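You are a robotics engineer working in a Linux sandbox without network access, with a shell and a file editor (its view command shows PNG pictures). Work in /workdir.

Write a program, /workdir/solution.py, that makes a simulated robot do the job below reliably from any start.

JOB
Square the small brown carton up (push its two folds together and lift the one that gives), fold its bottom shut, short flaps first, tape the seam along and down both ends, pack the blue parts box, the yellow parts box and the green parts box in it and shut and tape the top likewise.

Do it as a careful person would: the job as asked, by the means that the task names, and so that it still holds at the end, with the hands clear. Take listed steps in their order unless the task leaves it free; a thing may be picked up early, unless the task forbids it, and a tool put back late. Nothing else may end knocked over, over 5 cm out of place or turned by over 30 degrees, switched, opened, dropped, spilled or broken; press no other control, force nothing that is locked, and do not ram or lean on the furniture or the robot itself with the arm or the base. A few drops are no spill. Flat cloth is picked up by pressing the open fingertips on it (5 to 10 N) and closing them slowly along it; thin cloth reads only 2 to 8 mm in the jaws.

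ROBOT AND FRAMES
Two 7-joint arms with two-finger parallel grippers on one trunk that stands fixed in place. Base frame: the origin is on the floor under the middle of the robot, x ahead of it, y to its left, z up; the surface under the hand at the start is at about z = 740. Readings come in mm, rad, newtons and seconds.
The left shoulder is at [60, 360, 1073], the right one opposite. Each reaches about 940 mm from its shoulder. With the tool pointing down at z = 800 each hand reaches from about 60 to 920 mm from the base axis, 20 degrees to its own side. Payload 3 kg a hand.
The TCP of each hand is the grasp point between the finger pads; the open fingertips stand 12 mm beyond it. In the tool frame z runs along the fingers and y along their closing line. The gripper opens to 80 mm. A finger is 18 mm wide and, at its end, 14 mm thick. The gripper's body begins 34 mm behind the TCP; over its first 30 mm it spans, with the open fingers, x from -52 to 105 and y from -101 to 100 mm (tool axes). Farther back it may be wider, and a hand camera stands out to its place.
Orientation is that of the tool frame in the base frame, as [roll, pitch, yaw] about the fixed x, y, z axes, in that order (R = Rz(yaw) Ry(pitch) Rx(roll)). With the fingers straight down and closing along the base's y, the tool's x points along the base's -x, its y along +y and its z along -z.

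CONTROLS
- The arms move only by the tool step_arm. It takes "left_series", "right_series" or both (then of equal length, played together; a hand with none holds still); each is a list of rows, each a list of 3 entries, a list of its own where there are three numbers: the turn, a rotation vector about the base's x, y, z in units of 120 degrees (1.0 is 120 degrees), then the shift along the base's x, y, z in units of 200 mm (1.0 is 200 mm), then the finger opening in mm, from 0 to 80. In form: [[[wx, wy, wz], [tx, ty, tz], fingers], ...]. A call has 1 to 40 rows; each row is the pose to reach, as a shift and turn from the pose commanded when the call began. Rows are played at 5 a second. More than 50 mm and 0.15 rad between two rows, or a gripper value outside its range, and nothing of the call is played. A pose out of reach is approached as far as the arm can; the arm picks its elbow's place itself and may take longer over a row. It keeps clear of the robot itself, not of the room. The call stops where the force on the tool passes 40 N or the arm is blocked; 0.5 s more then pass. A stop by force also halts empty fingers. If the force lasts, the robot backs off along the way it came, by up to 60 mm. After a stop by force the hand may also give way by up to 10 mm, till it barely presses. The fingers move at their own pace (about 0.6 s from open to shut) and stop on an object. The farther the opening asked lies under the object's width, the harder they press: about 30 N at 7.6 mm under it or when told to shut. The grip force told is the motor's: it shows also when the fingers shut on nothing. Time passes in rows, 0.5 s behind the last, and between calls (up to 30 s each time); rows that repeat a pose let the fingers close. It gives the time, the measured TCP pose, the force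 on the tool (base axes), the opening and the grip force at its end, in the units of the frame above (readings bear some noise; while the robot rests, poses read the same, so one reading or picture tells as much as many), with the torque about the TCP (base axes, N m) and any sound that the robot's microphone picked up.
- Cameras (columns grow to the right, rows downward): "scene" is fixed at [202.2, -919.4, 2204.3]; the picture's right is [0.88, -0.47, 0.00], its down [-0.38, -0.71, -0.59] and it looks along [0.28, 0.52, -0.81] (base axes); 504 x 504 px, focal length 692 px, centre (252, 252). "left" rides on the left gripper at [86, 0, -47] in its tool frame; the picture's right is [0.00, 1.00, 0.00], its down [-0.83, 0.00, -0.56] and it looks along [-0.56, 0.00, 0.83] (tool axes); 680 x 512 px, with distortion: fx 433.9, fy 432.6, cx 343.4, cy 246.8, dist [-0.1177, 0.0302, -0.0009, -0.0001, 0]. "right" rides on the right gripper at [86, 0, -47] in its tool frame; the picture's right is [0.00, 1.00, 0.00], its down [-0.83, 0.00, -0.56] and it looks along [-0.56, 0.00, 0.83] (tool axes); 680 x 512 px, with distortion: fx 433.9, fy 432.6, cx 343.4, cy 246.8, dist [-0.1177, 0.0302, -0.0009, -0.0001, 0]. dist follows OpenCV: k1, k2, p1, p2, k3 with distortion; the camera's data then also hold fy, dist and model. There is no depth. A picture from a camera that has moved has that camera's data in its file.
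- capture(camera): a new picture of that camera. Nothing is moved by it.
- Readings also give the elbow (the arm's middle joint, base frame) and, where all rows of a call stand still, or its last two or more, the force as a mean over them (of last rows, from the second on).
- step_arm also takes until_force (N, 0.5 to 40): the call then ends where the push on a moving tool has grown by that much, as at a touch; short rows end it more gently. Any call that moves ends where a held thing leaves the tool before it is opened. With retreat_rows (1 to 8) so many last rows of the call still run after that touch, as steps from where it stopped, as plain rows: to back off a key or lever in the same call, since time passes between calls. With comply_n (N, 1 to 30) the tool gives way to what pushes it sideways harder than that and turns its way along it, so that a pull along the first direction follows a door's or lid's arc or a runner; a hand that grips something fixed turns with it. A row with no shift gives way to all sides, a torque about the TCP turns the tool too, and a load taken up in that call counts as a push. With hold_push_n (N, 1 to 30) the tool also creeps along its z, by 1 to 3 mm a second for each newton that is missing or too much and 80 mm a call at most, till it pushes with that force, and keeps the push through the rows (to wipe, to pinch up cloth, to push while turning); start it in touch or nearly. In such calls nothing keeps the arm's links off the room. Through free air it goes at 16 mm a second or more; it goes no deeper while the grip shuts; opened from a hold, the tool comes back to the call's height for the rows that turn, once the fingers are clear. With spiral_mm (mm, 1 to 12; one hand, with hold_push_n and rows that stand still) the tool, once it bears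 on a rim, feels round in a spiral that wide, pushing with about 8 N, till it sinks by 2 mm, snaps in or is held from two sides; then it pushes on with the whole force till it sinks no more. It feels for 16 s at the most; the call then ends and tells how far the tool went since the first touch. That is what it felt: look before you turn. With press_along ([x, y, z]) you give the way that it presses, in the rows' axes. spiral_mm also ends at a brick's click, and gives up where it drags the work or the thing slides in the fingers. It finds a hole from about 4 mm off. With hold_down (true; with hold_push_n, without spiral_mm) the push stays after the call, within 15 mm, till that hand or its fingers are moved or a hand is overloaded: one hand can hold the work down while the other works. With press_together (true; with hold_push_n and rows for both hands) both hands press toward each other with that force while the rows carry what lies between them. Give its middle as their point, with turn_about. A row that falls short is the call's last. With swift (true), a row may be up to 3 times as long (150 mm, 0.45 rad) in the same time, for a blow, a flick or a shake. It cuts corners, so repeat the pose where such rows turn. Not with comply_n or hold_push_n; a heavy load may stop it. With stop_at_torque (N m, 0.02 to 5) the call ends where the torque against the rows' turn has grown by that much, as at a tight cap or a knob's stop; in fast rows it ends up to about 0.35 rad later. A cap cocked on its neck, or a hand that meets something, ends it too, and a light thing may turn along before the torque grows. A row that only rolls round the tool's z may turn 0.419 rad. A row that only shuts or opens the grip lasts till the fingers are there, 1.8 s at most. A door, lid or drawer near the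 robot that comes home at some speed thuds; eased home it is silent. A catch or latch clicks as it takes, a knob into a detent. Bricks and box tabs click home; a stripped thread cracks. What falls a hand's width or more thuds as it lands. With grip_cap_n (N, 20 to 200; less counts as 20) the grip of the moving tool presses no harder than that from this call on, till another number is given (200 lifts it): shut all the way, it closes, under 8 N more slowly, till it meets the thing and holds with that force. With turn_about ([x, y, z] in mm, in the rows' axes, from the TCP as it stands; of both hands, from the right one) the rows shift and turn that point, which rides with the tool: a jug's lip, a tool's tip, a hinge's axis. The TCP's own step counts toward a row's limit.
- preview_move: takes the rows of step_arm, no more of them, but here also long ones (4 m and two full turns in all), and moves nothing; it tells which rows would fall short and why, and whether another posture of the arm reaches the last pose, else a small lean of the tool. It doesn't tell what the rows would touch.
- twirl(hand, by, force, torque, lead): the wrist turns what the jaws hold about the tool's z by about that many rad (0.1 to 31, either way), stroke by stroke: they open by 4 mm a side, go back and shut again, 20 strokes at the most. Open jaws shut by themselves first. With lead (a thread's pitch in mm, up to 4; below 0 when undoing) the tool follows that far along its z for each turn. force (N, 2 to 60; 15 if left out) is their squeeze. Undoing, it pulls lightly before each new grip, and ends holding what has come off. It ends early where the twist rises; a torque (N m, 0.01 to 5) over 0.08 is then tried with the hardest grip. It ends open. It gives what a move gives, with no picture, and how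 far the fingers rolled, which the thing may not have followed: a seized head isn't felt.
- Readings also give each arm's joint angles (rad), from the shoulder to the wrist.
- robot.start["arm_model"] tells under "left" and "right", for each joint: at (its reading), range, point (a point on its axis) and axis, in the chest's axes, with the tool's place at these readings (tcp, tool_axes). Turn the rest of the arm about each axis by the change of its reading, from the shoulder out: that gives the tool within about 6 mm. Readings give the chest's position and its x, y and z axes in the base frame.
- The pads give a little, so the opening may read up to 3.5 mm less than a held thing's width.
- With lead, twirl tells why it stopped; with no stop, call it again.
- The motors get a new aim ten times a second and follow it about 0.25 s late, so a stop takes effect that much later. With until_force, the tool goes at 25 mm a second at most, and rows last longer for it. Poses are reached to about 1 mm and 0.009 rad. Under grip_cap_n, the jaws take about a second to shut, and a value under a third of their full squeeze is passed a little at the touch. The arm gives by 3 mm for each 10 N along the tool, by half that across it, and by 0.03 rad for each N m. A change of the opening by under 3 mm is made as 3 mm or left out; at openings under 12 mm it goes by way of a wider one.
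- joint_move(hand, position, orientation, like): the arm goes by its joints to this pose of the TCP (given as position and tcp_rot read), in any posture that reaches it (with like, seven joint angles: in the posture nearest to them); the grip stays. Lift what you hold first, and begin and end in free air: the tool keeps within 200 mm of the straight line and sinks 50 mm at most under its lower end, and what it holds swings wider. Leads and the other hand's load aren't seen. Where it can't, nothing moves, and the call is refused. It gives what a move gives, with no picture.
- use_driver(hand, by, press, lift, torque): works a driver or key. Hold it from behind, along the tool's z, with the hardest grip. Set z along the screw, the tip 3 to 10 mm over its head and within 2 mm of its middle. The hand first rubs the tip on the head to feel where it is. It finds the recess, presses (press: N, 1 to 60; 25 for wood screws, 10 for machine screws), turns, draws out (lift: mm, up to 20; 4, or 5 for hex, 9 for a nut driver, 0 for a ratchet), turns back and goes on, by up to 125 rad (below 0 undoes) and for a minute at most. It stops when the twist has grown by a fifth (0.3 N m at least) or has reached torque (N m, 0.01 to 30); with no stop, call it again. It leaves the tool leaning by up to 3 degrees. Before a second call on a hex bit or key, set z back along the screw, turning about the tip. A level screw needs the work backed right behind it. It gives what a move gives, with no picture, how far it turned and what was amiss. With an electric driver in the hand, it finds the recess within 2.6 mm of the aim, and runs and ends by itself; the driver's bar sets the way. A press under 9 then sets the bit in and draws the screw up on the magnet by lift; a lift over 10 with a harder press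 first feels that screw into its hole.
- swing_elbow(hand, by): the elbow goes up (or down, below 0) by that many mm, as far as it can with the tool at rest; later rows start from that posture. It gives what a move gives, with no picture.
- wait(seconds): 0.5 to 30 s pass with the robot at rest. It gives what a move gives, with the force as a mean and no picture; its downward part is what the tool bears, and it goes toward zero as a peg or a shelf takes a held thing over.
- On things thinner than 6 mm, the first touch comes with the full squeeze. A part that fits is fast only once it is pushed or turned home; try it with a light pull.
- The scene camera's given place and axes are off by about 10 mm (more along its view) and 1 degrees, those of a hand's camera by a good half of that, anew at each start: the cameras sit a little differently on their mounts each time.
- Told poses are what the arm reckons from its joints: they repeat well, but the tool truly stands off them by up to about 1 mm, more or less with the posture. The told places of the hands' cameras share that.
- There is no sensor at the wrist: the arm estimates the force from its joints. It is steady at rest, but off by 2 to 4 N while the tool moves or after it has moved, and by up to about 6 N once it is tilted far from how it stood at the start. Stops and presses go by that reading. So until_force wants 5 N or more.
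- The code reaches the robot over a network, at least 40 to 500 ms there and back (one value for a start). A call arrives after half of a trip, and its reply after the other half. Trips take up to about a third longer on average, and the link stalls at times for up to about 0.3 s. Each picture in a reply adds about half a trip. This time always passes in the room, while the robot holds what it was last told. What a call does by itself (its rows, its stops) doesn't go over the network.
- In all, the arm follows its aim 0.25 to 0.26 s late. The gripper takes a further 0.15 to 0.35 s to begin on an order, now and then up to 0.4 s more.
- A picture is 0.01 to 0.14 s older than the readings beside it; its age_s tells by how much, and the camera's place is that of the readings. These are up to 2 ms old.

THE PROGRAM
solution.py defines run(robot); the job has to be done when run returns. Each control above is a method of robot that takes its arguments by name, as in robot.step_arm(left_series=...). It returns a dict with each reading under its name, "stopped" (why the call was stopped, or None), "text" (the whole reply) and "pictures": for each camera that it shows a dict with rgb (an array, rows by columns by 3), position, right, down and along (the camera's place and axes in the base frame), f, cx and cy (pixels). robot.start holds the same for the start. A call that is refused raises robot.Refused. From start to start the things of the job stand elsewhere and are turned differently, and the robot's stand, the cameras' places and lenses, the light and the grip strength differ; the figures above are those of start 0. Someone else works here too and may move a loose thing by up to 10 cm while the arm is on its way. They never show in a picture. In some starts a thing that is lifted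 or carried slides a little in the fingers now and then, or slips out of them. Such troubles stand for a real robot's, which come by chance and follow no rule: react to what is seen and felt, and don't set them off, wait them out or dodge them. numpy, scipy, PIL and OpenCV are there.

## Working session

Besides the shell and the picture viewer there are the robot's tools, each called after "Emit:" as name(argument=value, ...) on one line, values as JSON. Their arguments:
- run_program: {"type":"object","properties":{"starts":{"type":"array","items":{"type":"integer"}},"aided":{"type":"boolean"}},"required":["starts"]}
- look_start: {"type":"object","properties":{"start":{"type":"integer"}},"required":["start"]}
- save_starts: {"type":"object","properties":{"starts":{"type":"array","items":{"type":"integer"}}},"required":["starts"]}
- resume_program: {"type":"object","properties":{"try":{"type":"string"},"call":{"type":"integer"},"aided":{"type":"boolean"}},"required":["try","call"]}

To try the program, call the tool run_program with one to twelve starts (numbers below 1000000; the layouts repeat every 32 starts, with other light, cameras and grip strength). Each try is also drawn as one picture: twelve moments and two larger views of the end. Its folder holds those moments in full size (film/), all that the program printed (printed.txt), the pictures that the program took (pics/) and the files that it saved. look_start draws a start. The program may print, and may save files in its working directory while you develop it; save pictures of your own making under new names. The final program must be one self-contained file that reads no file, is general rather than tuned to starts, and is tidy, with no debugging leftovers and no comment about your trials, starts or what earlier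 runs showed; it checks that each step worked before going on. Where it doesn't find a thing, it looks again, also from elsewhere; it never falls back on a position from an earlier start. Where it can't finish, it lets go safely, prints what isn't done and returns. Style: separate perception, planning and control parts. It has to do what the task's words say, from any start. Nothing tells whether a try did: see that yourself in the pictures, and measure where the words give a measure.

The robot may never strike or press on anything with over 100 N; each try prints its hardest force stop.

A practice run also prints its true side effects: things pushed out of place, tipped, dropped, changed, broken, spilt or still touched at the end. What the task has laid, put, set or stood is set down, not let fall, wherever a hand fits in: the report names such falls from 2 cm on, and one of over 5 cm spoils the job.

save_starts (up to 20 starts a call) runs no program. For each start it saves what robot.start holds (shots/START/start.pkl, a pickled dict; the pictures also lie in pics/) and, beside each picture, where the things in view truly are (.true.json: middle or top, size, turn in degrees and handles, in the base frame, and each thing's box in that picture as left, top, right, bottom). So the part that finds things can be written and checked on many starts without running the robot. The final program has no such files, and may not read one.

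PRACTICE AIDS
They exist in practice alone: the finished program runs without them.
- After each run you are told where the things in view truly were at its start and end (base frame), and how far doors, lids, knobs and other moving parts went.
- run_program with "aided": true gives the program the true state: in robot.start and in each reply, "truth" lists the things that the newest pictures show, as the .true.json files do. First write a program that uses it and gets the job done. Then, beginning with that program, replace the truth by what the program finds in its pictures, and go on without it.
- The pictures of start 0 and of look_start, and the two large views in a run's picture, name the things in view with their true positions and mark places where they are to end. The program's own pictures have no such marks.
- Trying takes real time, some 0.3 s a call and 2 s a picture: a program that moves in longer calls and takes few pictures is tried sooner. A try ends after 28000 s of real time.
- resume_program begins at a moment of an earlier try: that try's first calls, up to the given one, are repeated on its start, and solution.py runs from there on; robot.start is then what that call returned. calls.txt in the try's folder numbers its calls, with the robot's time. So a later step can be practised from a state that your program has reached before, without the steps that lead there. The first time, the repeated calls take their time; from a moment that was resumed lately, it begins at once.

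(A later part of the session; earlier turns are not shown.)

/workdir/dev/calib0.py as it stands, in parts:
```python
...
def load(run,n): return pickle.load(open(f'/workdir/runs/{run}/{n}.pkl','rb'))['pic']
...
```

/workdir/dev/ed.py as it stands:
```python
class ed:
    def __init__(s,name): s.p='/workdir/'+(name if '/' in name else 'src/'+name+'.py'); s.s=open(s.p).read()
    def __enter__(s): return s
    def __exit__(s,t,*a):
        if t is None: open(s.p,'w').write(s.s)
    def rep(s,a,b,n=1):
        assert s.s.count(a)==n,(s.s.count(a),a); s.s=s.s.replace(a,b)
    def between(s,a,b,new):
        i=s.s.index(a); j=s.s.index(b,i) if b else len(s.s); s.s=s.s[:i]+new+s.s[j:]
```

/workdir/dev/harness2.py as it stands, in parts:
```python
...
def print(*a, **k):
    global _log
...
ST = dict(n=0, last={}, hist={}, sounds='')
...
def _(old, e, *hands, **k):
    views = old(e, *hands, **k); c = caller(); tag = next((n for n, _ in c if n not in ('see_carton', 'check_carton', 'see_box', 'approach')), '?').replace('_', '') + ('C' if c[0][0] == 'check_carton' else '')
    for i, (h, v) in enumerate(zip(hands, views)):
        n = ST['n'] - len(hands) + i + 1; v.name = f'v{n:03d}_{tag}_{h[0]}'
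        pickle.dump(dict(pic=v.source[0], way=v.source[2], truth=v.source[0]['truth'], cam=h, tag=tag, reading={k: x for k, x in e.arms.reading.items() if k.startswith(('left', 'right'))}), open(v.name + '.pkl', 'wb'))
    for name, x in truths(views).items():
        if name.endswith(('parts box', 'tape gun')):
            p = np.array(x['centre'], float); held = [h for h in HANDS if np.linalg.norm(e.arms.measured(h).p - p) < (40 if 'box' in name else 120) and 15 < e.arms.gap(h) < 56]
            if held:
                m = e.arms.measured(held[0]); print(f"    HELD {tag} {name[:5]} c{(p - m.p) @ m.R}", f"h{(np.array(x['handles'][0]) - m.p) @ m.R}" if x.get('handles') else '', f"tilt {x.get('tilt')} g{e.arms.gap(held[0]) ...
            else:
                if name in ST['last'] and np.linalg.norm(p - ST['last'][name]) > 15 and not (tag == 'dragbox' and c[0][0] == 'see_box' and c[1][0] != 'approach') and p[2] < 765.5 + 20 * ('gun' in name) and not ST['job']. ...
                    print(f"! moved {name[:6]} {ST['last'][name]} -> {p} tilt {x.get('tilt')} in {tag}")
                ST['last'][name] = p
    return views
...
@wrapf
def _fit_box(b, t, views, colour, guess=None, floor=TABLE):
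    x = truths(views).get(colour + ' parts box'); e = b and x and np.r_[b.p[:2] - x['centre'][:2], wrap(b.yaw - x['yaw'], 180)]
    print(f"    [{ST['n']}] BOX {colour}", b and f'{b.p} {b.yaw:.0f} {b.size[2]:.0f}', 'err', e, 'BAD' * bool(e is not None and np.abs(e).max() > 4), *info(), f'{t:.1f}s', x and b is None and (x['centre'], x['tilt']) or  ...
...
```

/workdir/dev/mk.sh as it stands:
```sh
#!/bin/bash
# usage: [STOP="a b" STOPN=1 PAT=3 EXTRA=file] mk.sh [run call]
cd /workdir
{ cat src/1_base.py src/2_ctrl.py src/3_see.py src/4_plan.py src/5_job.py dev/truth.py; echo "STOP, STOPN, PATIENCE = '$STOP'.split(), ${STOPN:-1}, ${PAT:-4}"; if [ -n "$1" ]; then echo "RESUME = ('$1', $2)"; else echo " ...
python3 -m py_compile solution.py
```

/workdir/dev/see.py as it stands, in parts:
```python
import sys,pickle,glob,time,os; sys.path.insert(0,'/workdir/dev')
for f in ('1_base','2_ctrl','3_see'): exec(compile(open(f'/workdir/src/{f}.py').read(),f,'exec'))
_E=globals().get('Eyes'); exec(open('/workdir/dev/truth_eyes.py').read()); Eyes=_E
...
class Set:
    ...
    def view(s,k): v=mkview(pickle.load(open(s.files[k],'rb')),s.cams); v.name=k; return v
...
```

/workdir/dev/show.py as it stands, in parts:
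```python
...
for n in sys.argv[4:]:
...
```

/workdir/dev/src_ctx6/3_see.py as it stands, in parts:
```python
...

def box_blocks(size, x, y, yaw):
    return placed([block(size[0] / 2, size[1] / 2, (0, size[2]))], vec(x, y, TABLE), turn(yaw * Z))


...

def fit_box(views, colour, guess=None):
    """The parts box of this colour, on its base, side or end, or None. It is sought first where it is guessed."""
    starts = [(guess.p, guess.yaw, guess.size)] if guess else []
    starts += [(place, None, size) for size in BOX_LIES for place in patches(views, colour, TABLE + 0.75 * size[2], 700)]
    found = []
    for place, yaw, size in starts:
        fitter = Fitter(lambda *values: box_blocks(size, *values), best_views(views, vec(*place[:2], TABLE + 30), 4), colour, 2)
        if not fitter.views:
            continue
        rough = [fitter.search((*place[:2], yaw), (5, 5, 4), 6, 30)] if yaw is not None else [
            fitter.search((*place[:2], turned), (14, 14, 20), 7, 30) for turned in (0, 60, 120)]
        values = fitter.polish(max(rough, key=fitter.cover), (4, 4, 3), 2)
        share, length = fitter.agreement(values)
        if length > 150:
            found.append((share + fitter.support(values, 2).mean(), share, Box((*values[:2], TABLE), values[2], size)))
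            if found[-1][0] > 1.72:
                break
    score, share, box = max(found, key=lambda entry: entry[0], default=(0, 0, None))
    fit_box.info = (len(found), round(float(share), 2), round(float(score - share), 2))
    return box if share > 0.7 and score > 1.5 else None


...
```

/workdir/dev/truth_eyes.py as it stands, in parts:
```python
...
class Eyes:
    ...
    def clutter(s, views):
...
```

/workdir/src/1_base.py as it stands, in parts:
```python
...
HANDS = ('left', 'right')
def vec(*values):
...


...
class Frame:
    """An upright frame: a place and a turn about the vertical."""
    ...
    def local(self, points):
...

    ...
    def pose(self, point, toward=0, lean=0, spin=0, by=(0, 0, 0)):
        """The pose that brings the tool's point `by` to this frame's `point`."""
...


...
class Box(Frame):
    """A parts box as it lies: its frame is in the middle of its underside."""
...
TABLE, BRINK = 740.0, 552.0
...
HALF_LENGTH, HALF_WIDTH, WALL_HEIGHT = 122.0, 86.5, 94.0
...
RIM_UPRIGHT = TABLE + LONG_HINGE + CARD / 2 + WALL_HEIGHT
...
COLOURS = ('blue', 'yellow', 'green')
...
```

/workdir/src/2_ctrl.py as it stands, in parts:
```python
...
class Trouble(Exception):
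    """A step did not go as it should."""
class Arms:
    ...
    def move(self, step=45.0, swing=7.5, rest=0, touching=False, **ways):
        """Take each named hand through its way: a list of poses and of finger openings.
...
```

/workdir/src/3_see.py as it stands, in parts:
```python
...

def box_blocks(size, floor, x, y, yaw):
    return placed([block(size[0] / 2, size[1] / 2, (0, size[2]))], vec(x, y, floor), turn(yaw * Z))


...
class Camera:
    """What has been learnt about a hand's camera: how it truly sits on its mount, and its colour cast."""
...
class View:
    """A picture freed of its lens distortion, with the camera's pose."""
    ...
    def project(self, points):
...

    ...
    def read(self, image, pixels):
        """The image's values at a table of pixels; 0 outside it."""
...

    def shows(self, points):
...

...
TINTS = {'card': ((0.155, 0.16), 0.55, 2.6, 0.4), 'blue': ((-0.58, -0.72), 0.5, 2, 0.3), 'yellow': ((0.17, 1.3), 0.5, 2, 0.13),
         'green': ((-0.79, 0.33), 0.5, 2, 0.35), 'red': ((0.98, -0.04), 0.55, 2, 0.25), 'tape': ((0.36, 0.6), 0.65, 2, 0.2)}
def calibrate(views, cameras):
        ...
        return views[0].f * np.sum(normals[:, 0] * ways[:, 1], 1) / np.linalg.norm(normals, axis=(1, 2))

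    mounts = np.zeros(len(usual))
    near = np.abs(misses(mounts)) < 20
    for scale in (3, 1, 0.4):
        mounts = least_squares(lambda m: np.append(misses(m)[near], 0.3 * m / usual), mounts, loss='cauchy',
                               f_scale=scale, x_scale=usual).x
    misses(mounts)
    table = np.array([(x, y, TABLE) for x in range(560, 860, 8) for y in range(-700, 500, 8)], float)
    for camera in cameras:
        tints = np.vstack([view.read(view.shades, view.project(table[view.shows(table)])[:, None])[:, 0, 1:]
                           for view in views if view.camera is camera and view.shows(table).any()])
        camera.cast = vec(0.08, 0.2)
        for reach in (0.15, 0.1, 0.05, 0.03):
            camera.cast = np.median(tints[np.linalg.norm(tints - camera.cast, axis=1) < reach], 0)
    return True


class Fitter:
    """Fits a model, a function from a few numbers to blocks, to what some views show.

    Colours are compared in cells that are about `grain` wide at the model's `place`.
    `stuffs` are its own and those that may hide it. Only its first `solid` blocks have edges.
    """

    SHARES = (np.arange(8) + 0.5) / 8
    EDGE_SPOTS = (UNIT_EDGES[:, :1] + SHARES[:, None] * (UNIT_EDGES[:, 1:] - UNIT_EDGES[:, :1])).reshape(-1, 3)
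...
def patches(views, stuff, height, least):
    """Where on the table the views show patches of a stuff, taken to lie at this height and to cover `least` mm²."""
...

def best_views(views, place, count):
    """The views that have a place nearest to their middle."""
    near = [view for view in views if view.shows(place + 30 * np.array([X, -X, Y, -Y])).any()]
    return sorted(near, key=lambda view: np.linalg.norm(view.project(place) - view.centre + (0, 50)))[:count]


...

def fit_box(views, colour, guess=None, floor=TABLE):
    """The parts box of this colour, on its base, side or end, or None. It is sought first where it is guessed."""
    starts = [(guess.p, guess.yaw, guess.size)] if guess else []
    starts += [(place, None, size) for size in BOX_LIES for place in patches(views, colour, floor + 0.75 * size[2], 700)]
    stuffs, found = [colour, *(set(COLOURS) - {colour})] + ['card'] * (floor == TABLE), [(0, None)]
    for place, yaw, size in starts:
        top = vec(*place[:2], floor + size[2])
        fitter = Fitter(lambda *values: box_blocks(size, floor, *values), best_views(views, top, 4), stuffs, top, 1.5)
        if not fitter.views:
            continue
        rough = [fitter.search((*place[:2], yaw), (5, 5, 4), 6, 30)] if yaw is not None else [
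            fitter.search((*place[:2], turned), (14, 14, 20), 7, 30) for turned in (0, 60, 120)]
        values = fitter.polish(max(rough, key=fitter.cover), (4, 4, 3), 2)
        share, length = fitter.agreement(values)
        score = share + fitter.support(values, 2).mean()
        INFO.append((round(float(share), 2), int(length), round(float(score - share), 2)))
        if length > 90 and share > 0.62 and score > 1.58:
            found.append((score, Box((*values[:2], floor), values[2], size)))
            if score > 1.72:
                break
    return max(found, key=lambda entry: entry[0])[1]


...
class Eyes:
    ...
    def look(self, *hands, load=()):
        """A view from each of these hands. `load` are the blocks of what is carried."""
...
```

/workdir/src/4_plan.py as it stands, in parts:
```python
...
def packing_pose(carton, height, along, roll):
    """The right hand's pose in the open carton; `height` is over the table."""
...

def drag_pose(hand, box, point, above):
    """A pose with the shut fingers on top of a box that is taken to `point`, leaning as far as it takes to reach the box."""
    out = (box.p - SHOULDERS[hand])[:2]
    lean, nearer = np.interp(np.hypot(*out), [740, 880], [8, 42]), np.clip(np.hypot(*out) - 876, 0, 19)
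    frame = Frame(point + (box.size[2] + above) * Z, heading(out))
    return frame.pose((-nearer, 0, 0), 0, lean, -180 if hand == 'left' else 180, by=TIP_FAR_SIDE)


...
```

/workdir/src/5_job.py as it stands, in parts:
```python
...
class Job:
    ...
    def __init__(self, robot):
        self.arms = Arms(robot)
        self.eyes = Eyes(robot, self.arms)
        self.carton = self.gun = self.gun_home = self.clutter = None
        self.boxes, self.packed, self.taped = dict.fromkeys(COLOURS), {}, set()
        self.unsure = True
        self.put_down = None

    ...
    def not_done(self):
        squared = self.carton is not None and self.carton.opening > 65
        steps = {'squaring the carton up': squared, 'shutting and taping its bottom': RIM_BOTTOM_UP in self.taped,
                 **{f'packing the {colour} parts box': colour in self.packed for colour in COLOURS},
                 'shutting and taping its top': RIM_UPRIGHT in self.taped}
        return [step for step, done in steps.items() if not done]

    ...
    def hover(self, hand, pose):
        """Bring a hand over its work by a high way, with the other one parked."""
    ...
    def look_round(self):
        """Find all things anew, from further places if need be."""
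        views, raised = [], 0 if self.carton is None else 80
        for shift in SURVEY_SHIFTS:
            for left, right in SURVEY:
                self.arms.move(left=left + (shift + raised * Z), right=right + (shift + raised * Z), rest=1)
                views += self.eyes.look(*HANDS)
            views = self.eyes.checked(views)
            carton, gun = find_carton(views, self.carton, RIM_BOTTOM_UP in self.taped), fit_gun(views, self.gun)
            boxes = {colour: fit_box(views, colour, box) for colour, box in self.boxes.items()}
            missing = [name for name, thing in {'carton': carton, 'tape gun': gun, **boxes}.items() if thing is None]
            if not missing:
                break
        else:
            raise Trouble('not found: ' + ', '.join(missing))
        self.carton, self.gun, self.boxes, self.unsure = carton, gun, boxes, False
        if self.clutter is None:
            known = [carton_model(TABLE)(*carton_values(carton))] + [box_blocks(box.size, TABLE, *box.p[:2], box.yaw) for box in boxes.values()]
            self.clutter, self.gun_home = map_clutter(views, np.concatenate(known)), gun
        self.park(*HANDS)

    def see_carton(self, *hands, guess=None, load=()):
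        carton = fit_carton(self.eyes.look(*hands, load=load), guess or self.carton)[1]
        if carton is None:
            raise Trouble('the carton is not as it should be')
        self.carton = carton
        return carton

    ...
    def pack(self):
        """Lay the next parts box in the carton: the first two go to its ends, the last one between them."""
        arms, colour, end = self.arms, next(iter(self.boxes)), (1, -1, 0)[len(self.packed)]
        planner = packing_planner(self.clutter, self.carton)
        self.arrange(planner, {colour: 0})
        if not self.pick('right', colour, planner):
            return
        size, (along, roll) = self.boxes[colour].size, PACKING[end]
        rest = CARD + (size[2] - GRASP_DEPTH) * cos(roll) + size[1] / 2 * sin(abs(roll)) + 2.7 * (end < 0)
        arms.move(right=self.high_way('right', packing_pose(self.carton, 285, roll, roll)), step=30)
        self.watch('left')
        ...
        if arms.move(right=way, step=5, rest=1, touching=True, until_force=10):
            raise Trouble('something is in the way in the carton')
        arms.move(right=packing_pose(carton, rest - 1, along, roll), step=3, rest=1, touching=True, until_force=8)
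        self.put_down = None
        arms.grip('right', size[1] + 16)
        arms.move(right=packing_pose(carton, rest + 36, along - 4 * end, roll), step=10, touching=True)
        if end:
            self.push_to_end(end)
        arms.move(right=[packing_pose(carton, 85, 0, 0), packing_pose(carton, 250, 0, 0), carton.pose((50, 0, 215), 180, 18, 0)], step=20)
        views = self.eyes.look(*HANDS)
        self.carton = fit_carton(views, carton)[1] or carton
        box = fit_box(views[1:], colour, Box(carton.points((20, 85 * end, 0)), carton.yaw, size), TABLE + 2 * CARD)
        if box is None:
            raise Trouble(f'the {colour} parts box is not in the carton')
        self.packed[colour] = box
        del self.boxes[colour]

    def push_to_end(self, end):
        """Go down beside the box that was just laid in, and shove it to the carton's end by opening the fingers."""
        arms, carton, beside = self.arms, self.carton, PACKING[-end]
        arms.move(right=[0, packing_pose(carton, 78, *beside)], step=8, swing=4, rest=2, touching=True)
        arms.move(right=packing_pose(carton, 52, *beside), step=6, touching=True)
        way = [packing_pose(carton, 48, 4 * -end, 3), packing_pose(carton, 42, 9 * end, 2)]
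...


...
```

```bash
cd /workdir; python3 dev/show.py 061_start57 3 0.62 224 252 287 061_start41:$(ls runs/061_start41/v*pack_r* | sed -n 2p | sed 's/.*\/v0*\([0-9]*\)_.*/\1/') 061_start41:$(ls runs/061_start41/v*pack_r* | sed -n 4p | sed 's/.*\/v0*\([0-9]*\)_.*/\1/') 061_start41:$(ls runs/061_start41/v*pack_r* | sed -n 6p | sed 's/.*\/v0*\([0-9]*\)_.*/\1/'); python3 - <<'E'
import cv2,numpy as np
m=cv2.imread('/tmp/m.png'); c=cv2.imread('/workdir/runs/061_start35/clutter.png'); c=cv2.copyMakeBorder(c,0,0,0,m.shape[1]-c.shape[1],0)
cv2.imwrite('/tmp/m.png',np.vstack([m,c]))
E
grep -E "BOX.*746.6|BOX.*None" runs/061_start{41,51}/log.txt | cut -c1-220
```

```text
6 ok
runs/061_start41/log.txt:    [232] BOX blue [ 579.6 -174.6  746.6] 81 52 err [-2.4  0.4  0.3]  (0.67, 178, 0.98) (0.66, 186, 0.98) (0.6, 126, 0.66) (0.95, 201, 0.94) 0.3s 
runs/061_start41/log.txt:    [278] BOX yellow [ 758.2 -205.6  746.6] 79 40 err [-0.8  0.4  0.7]  (0.77, 328, 0.98) 0.0s 
runs/061_start41/log.txt:    [297] BOX green [ 671.6 -191.6  746.6] 80 40 err [-0.4 -0.6 -0.5]  (0.99, 130, 0.97) 0.0s 
runs/061_start51/log.txt:    [230] BOX blue [ 580.2 -175.9  746.6] 81 52 err [-1.8  1.1 -1. ]  (0.66, 258, 0.98) (0.34, 166, 0.76) 5 more 0.7s 
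runs/061_start51/log.txt:    [253] BOX yellow [ 759.7 -211.5  746.6] 75 40 err [-0.3  0.5  0.5]  (0.77, 304, 0.98) 0.0s 
runs/061_start51/log.txt:    [284] BOX green [ 672.4 -193.4  746.6] 78 40 err [-0.6  0.6 -0.8]  (0.99, 199, 0.97) 0.0s 
```

View /tmp/m.png

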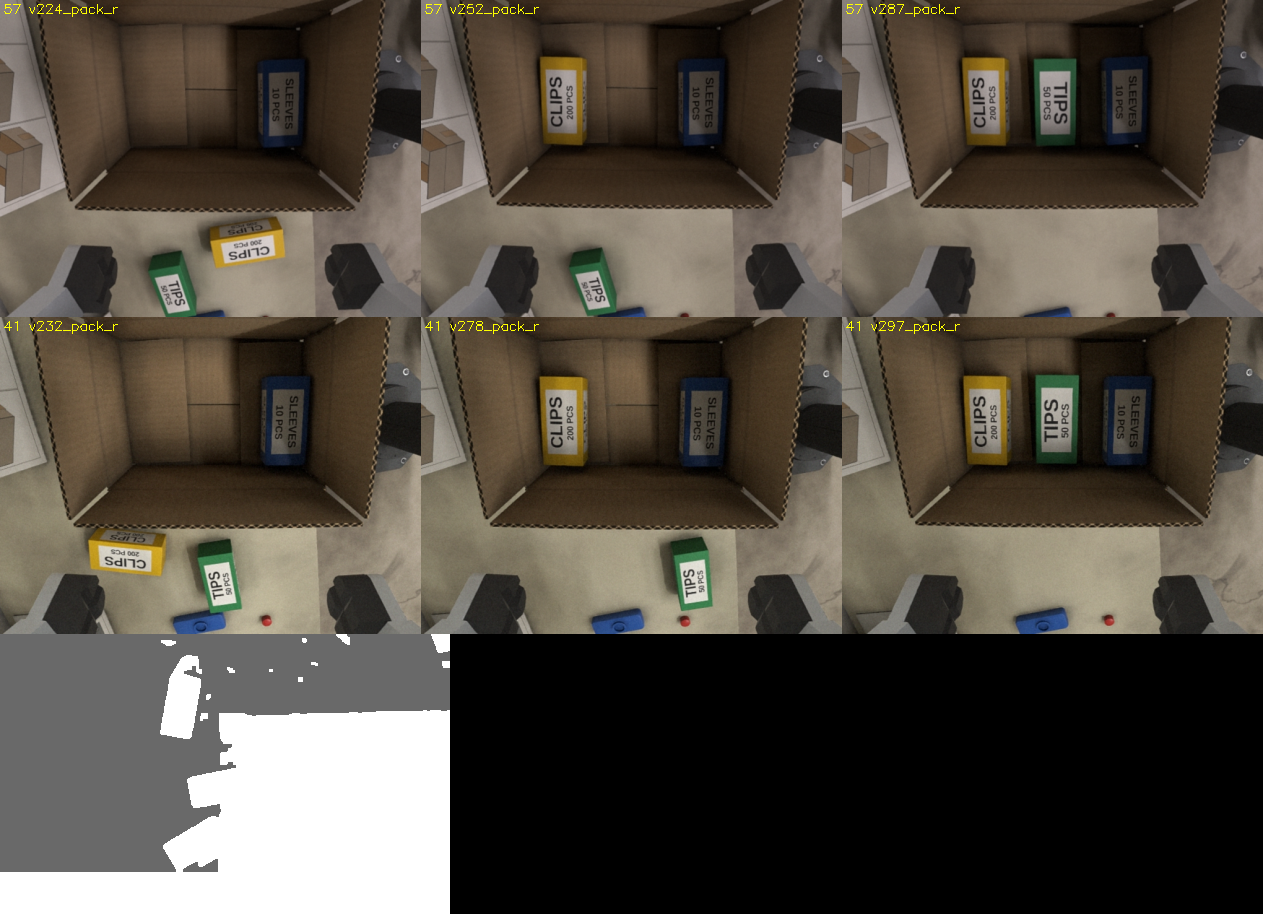

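```bash
cd /workdir; python3 dev/show.py 061_start35 3 0.6 2 3 5 8 11 14
```

```text
6 ok
```

View /tmp/m.png

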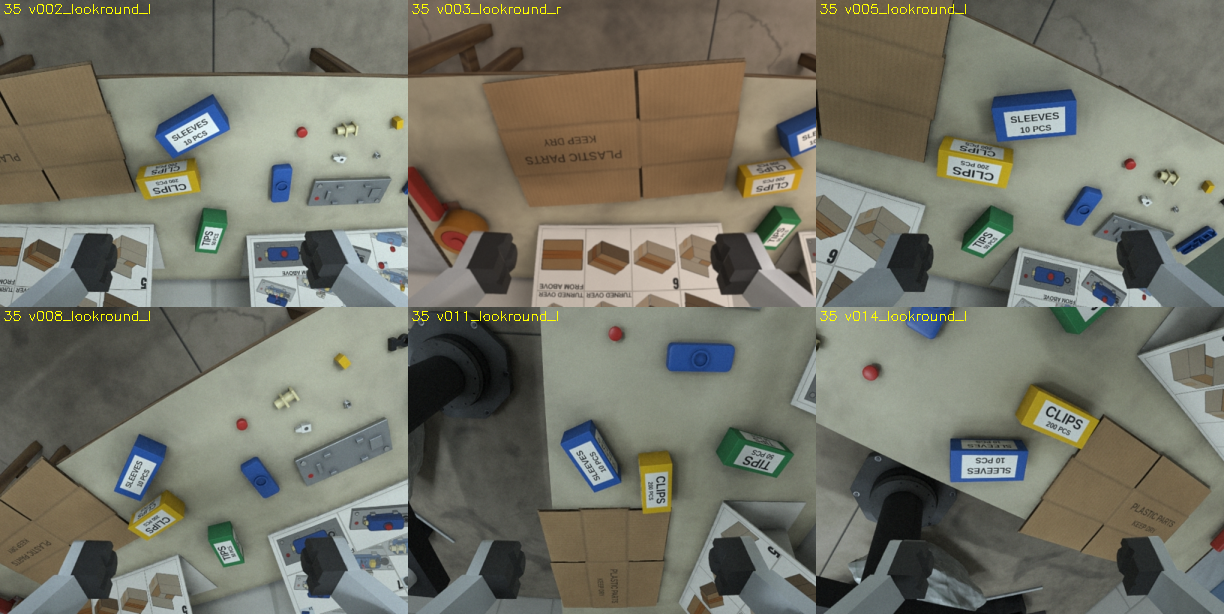

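```bash
cd /workdir; cat dev/see.py | head -40; python3 - <<'E'
import sys; sys.path.insert(0,'dev')
from ed import ed
with ed('3_see') as f:
    f.between("    table = np.array([(x, y, TABLE) for x in range(560, 860, 8)","class Fitter:","""    for camera in cameras:
        camera.cast = table_tint([view for view in views if view.camera is camera])
    return True


def table_tint(views):
    \"\"\"The colour of the table in one camera's views: a common one there, with that of card common as well.\"\"\"
    spots = np.array([(x, y, TABLE) for x in range(560, 860, 8) for y in range(-700, 500, 8)], float)
    tints = np.vstack([view.read(view.shades, view.project(spots)[:, None])[view.shows(spots), 0, 1:] for view in views])
    near = lambda tint, reach: np.linalg.norm(tints - tint, axis=1) < reach
    tint = max(tints[::25], key=lambda own: near(own, 0.035).sum() * np.sqrt(near(own + TINTS['card'][0], 0.07).sum() + 50))
    return np.median(tints[near(tint, 0.04)], 0)


""")
    f.rep("""def best_views(""","""def lies_in(views, colour, carton):
    \"\"\"Whether views from above show the parts box of this colour on the carton's floor.\"\"\"
    return any((np.abs(carton.local(place)[:2]) < (HALF_WIDTH, HALF_LENGTH)).all() for place in patches(views, colour, TABLE + 45, 1000))


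def best_views(""")
    f.rep("def fit_box(views, colour, guess=None, floor=TABLE):","def fit_box(views, colour, guess=None):")
    f.rep("patches(views, colour, floor + 0.75 * size[2], 700)]","patches(views, colour, TABLE + 0.75 * size[2], 700)]")
    f.rep("[colour, *(set(COLOURS) - {colour})] + ['card'] * (floor == TABLE), [(0, None)]","[colour, *(set(COLOURS) - {colour}), 'card'], [(0, None)]")
    f.rep("floor + size[2])","TABLE + size[2])")
    f.rep("box_blocks(size, floor, *values)","box_blocks(size, *values)")
    f.rep("Box((*values[:2], floor)","Box((*values[:2], TABLE)")
    f.rep("def box_blocks(size, floor, x, y, yaw):","def box_blocks(size, x, y, yaw):")
    f.rep("vec(x, y, floor)","vec(x, y, TABLE)")
with ed('5_job') as f:
    f.rep("box_blocks(box.size, TABLE, ","box_blocks(box.size, ")
with ed('dev/harness2.py') as f:
    f.rep("guess=None, floor=TABLE","guess=None")
E
cat > dev/test_cast.py <<'E'
import sys,glob,pickle
for f in ('1_base','2_ctrl','3_see'): exec(compile(open(f'/workdir/src/{f}.py').read(),f,'exec'))
np.set_printoptions(precision=2,suppress=True)
for d in sorted(glob.glob('/workdir/runs/0[56]*')):
    fs=sorted(glob.glob(d+'/v0[01]*lookround*.pkl'))[:12]
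    if len(fs)<12: continue
    cams={h:Camera() for h in HANDS}; V=[]
    for f in fs:
        x=pickle.load(open(f,'rb')); V.append(View(x['pic'],cams[x['cam']],x['way']))
    for c in cams.values(): c.cast=table_tint([v for v in V if v.camera is c])
    out=[]
    for f in sorted(glob.glob(d+'/v*pack_r.pkl'))[1::2]:
        x=pickle.load(open(f,'rb')); v=View(x['pic'],cams['right'],x['way']); out.append(''.join(k[0] if lies_in([v],k,Frame((670,-210,840),80)) else '-' for k in COLOURS))
    print(d[-11:],[c.cast for c in cams.values()],[l[l.find('[',20):][:0] or [round(float(z),2) for z in __import__('re').findall(r'-?0\.\d{5,}',l)] for l in open(d+'/log.txt') if l.startswith('CALIB')],out)
E
python3 dev/test_cast.py
```

```text
import sys,pickle,glob,time,os; sys.path.insert(0,'/workdir/dev')
for f in ('1_base','2_ctrl','3_see'): exec(compile(open(f'/workdir/src/{f}.py').read(),f,'exec'))
_E=globals().get('Eyes'); exec(open('/workdir/dev/truth_eyes.py').read()); Eyes=_E
np.set_printoptions(precision=1,suppress=True,linewidth=200)
def pose_of(rd,h): return Pose.from_matrix(rd[h+'_position'],Rotation.from_euler('xyz',rd[h+'_tcp_rot']).as_matrix(),0)
def mkview(d,cams):
    p=d['pic']; h=d['cam']
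    if d.get('reading'):
        rd=d['reading']; way=np.concatenate([hand_blocks(pose_of(rd,k),rd[k+'_finger_gap'],k==h) for k in HANDS])
    else:
        Rc=np.column_stack([p['right'],p['down'],p['along']]); T=np.array([[0,1,0],[-.83,0,-.56],[-.56,0,.83]]).T; R=Rc@np.linalg.inv(T); ps=Pose.from_matrix(p['position']-R@vec(86,0,-47),Rotation.from_matrix(R).as_matrix(),0)
        way=np.concatenate([hand_blocks(ps,g,True) for g in (0,60,80)])
    v=View(p,cams[h],way); v.truth=d.get('truth'); v.tag=d['tag']; v.hand=h; return v
class Set:
    def __init__(s,*runs):
        s.files={}
        for r in runs:
            for f in sorted(glob.glob(f'/workdir/runs/{r}*/v*_[lr].pkl')): s.files[(r[:3]+':' if r!=runs[0] else '')+os.path.basename(f)[1:-4]]=f
        s.cams={h:Camera() for h in HANDS}; c=f'/tmp/cal_{runs[0]}.pkl'; s.name=runs[0]
        if os.path.exists(c):
            for h,(m,k) in pickle.load(open(c,'rb')).items(): s.cams[h].mount,s.cams[h].cast=m,k
        else:
            t=time.time(); calibrate(s.views('survey'),list(s.cams.values())); print('t',round(time.time()-t,1),[c.cast.round(3).tolist() for c in s.cams.values()]); pickle.dump({h:(k.mount,k.cast) for h,k in s.cams.items()},open(c,'wb'))
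    def view(s,k): v=mkview(pickle.load(open(s.files[k],'rb')),s.cams); v.name=k; return v
    def views(s,*pats): return [s.view(k) for k in s.files if any(p in k for p in pats)]
def draw(v,blocks,col=(0,255,255),im=None,k=1):
    blocks=blocks[:12] if len(blocks)==13 else blocks
    im=cv2.resize(v.rgb[...,::-1]*(0.6+0.4*v.clear[...,None]),None,fx=k,fy=k,interpolation=cv2.INTER_CUBIC).clip(0,255).astype(np.uint8) if im is None else im
    P=spots_in(blocks,np.linspace(UNIT_EDGES[:,0],UNIT_EDGES[:,1],30).reshape(-1,3)).reshape(-1,3); P=P[v.shows(P)&~hidden(P,v.p,blocks)]
    for u in v.project(P): cv2.circle(im,tuple((16*((u+.5)*k-.5)).astype(int)),10,col,-1,cv2.LINE_AA,4)
    cv2.putText(im,getattr(v,'name',''),(4,16),0,.55,(255,255,255),2); return im
def sheet(ims,cols,sc=1,out='/tmp/m.png'):
    ims=[cv2.resize(i,None,fx=sc,fy=sc,interpolation=cv2.INTER_AREA) for i in ims]; ims=[i if i.ndim==3 else cv2.cvtColor(i,cv2.COLOR_GRAY2BGR) for i in ims]; ims+=[ims[0]*0]*(-len(ims)%cols)
    cv2.imwrite(out,np.vstack([np.hstack(ims[i:i+cols]) for i in range(0,len(ims),cols)]))
def true_flaps(T,end):
    return [T.get(f'C {w} {end} flap',{}).get('now',np.nan) for w in ('front','left','back','right')]
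059_start41 [array([0.06, 0.16], dtype=float32), array([0.05, 0.17], dtype=float32)] [[0.06, 0.16, 0.05, 0.16]] []
060_start41 [array([0.06, 0.16], dtype=float32), array([0.05, 0.16], dtype=float32)] [[0.06, 0.16, 0.05, 0.16]] []
060_start57 [array([0.05, 0.09], dtype=float32), array([0.08, 0.12], dtype=float32)] [[0.05, 0.09, 0.08, 0.12]] ['b--', 'by-']
061_start35 [array([-0.04,  0.11], dtype=float32), array([0.09, 0.18], dtype=float32)] [[0.13, 0.27, 0.09, 0.18]] []
061_start41 [array([0.06, 0.16], dtype=float32), array([0.05, 0.16], dtype=float32)] [[0.06, 0.16, 0.05, 0.16]] ['b--', 'by-', 'byg']
061_start51 [array([0.11, 0.21], dtype=float32), array([0.09, 0.21], dtype=float32)] [[0.11, 0.21, 0.09, 0.21]] ['b--', 'by-', 'byg']
061_start57 [array([0.05, 0.09], dtype=float32), array([0.08, 0.12], dtype=float32)] [[0.05, 0.09, 0.08, 0.12]] ['b--', 'by-', 'byg']
```

```bash
cd /workdir; python3 - <<'E'
import sys; sys.path.insert(0,'dev')
from ed import ed
with ed('5_job') as f:
    f.rep("self.boxes, self.packed, self.taped = dict.fromkeys(COLOURS), {}, set()","self.boxes, self.taped = dict.fromkeys(COLOURS), set()")
    f.rep("colour in self.packed for colour in COLOURS","colour not in self.boxes for colour in COLOURS")
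    f.rep("""            boxes = {colour: fit_box(views, colour, box) for""","""            if carton and carton.p[2] == RIM_UPRIGHT and self.boxes:
                self.carton = carton
                self.hover('right', inside_view_pose(carton))
                self.look_inside()
            boxes = {colour: fit_box(views, colour, box) for""")
    f.rep("""    def see_carton(self""","""    def look_inside(self):
        \"\"\"Strike the parts boxes that lie in the carton off those that are still to be packed.\"\"\"
        views = self.eyes.look('right')
        self.boxes = {colour: box for colour, box in self.boxes.items() if not lies_in(views, colour, self.carton)}

    def see_carton(self""")
    f.rep("(1, -1, 0)[len(self.packed)]","(0, -1, 1)[len(self.boxes) - 1]")
    f.between("        arms.move(right=[packing_pose(carton, 85, 0, 0)","    def push_to_end","""        arms.move(right=[packing_pose(carton, 85, 0, 0), packing_pose(carton, 250, 0, 0), inside_view_pose(carton)], step=20)
        self.look_inside()
        if colour in self.boxes:
            raise Trouble(f'the {colour} parts box is not in the carton')
        self.see_carton(*HANDS)

""")
with ed('4_plan') as f:
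    f.rep("""def drag_pose(""","""def inside_view_pose(carton):
    return carton.pose((50, 0, 215), 180, 18, 0)


def drag_pose(""")
with ed('dev/harness2.py') as f:
    f.rep("not ST['job'].packed.get(name.split()[0])","name.split()[0] in (*ST['job'].boxes, 'tape') and tag != 'pack'")
    f.rep("'see_box', 'approach')), '?')","'see_box', 'approach', 'look_inside')), '?')")
E
grep -n "tape gun" dev/truth.py | head -3; grep -c . runs/061_start41/log.txt; grep -E "STAYS|TAPE|HELD|BAD|GUN" runs/061_start41/log.txt | cut -c1-190; dev/mk.sh
```

```text
32:    if 'red tape gun' in T:
33:        g = T['red tape gun']; return Frame(g['handles'][0], g['yaw']).moved((57, 0, 0))
171
    [18] GUN [ 714.2 -709.9  769. ] 24.8 err [-2.2  1.1 -0.2] (0.97, 895) 0.9s
    HELD liftbox green c[ 7.9 -0.6 12.5]  tilt 0 g51.0
    [57] STAYS slide_carton True (0.96, 1179) off [-0.3 -0.1]
    [71] STAYS push_folds True (0.85, 1172) off [-1.4  0.2]
    [86] STAYS stand_up True (1.0, 1830) off [1.3 0.7]
    [101] STAYS fold_short True (0.98, 1036) off [0.5 0.6]
    [110] STAYS fold_short True (0.98, 1036) off [0.7 1. ]
    [121] STAYS fold_long True (1.0, 1134) off [0.9 0.5]
    [135] STAYS fold_long True (0.98, 980) off [0.7 0.9]
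    [152] GUN [ 714.2 -709.4  769. ] 25.4 err [-2.   1.5  0.4] (1.0, 424) 0.1s
    [154] GUN [ 714.5 -709.6  769. ] 25.3 err [-1.8  1.2  0.3] (0.99, 234) 0.1s
    HELD laytape red t c[-37.5  16.6   1.2] h[55.8  0.2  0.7] tilt 90 g21.8
    HELD laytape red t c[-39.5  17.1   0.5] h[53.6 -0.1  0.9] tilt 90 g21.8
    HELD laytape red t c[-41.4  17.7   1. ] h[51.6  0.5  0.5] tilt 1 g22.1
    [180] GUN [ 716.6 -707.1  769. ] 25.8 err [-2.4  1.  -0.2] (1.0, 426) 0.2s
    [186] TAPE 1.00 [55, 52, 55, 55, 53, 54, 54, 54, 54, 53, 54, 54, 55, 53, 54, 53, 53, 53, 52, 51, 51, 52, 53] [39, 42, 45, 44, 43, 45, 47, 49, 46, 49, 46, 48, 45, 45, 43, 37, 34, 30, 27, 
    [189] TAPE 1.00 [20, 20, 20, 17, 20, 17, 17, 19, 19]
    [192] TAPE 1.00 [52, 54, 49, 54, 51, 48, 47, 48, 46]
    [197] STAYS turn_over True (0.99, 623) off [0.4 1. ]
    HELD pack blue  c[ 8.  -0.5 12.1]  tilt 14 g51.0
    HELD liftbox green c[ 7.1  0.3 11.3]  tilt 1 g51.0
    HELD pack yello c[ 7.6  0.7 13.8]  tilt 3 g51.0
    HELD pack green c[ 8.5 -0.1 13.8]  tilt 2 g51.0
    [302] STAYS fold_short True (0.98, 980) off [-0.3  0.5]
    [311] STAYS fold_short True (0.97, 910) off [-0.1  1. ]
    [322] STAYS fold_long True (1.0, 1172) off [0.5 0.7]
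    [336] STAYS fold_long True (1.0, 1011) off [0.5 1.5]
    [353] GUN [ 717.1 -707.   769. ] 25.7 err [-1.9  1.  -0.3] (1.0, 426) 0.1s
    [355] GUN [ 717.1 -706.9  769. ] 25.6 err [-1.9  1.1 -0.4] (0.99, 229) 0.1s
    HELD laytape red t c[-37.3  17.4   0. ] h[56.1  0.3 -0.1] tilt 89 g21.8
    HELD laytape red t c[-39.1  17.6   0. ] h[53.9 -0.3 -0.9] tilt 90 g21.8
    HELD laytape red t c[-41.1  17.2   0. ] h[52.9  0.2 -1.5] tilt 1 g22.1
    [381] GUN [ 719.4 -705.1  769. ] 26.0 err [-2.5  1.2  0. ] (1.0, 427) 0.1s
    [387] TAPE 1.00 [53, 53, 55, 55, 54, 55, 54, 54, 54, 53, 54, 54, 54, 54, 53, 53, 52, 52, 52, 51, 51, 51, 52] [40, 42, 41, 45, 45, 45, 47, 47, 46, 46, 45, 42, 43, 38, 36, 32, 29, 23, 19, 
    [390] TAPE 1.00 [18, 18, 15, 19, 13, 17, 13, 14, 16]
    [393] TAPE 1.00 [57, 57, 52, 51, 48, 53, 48, 48, 49]
```

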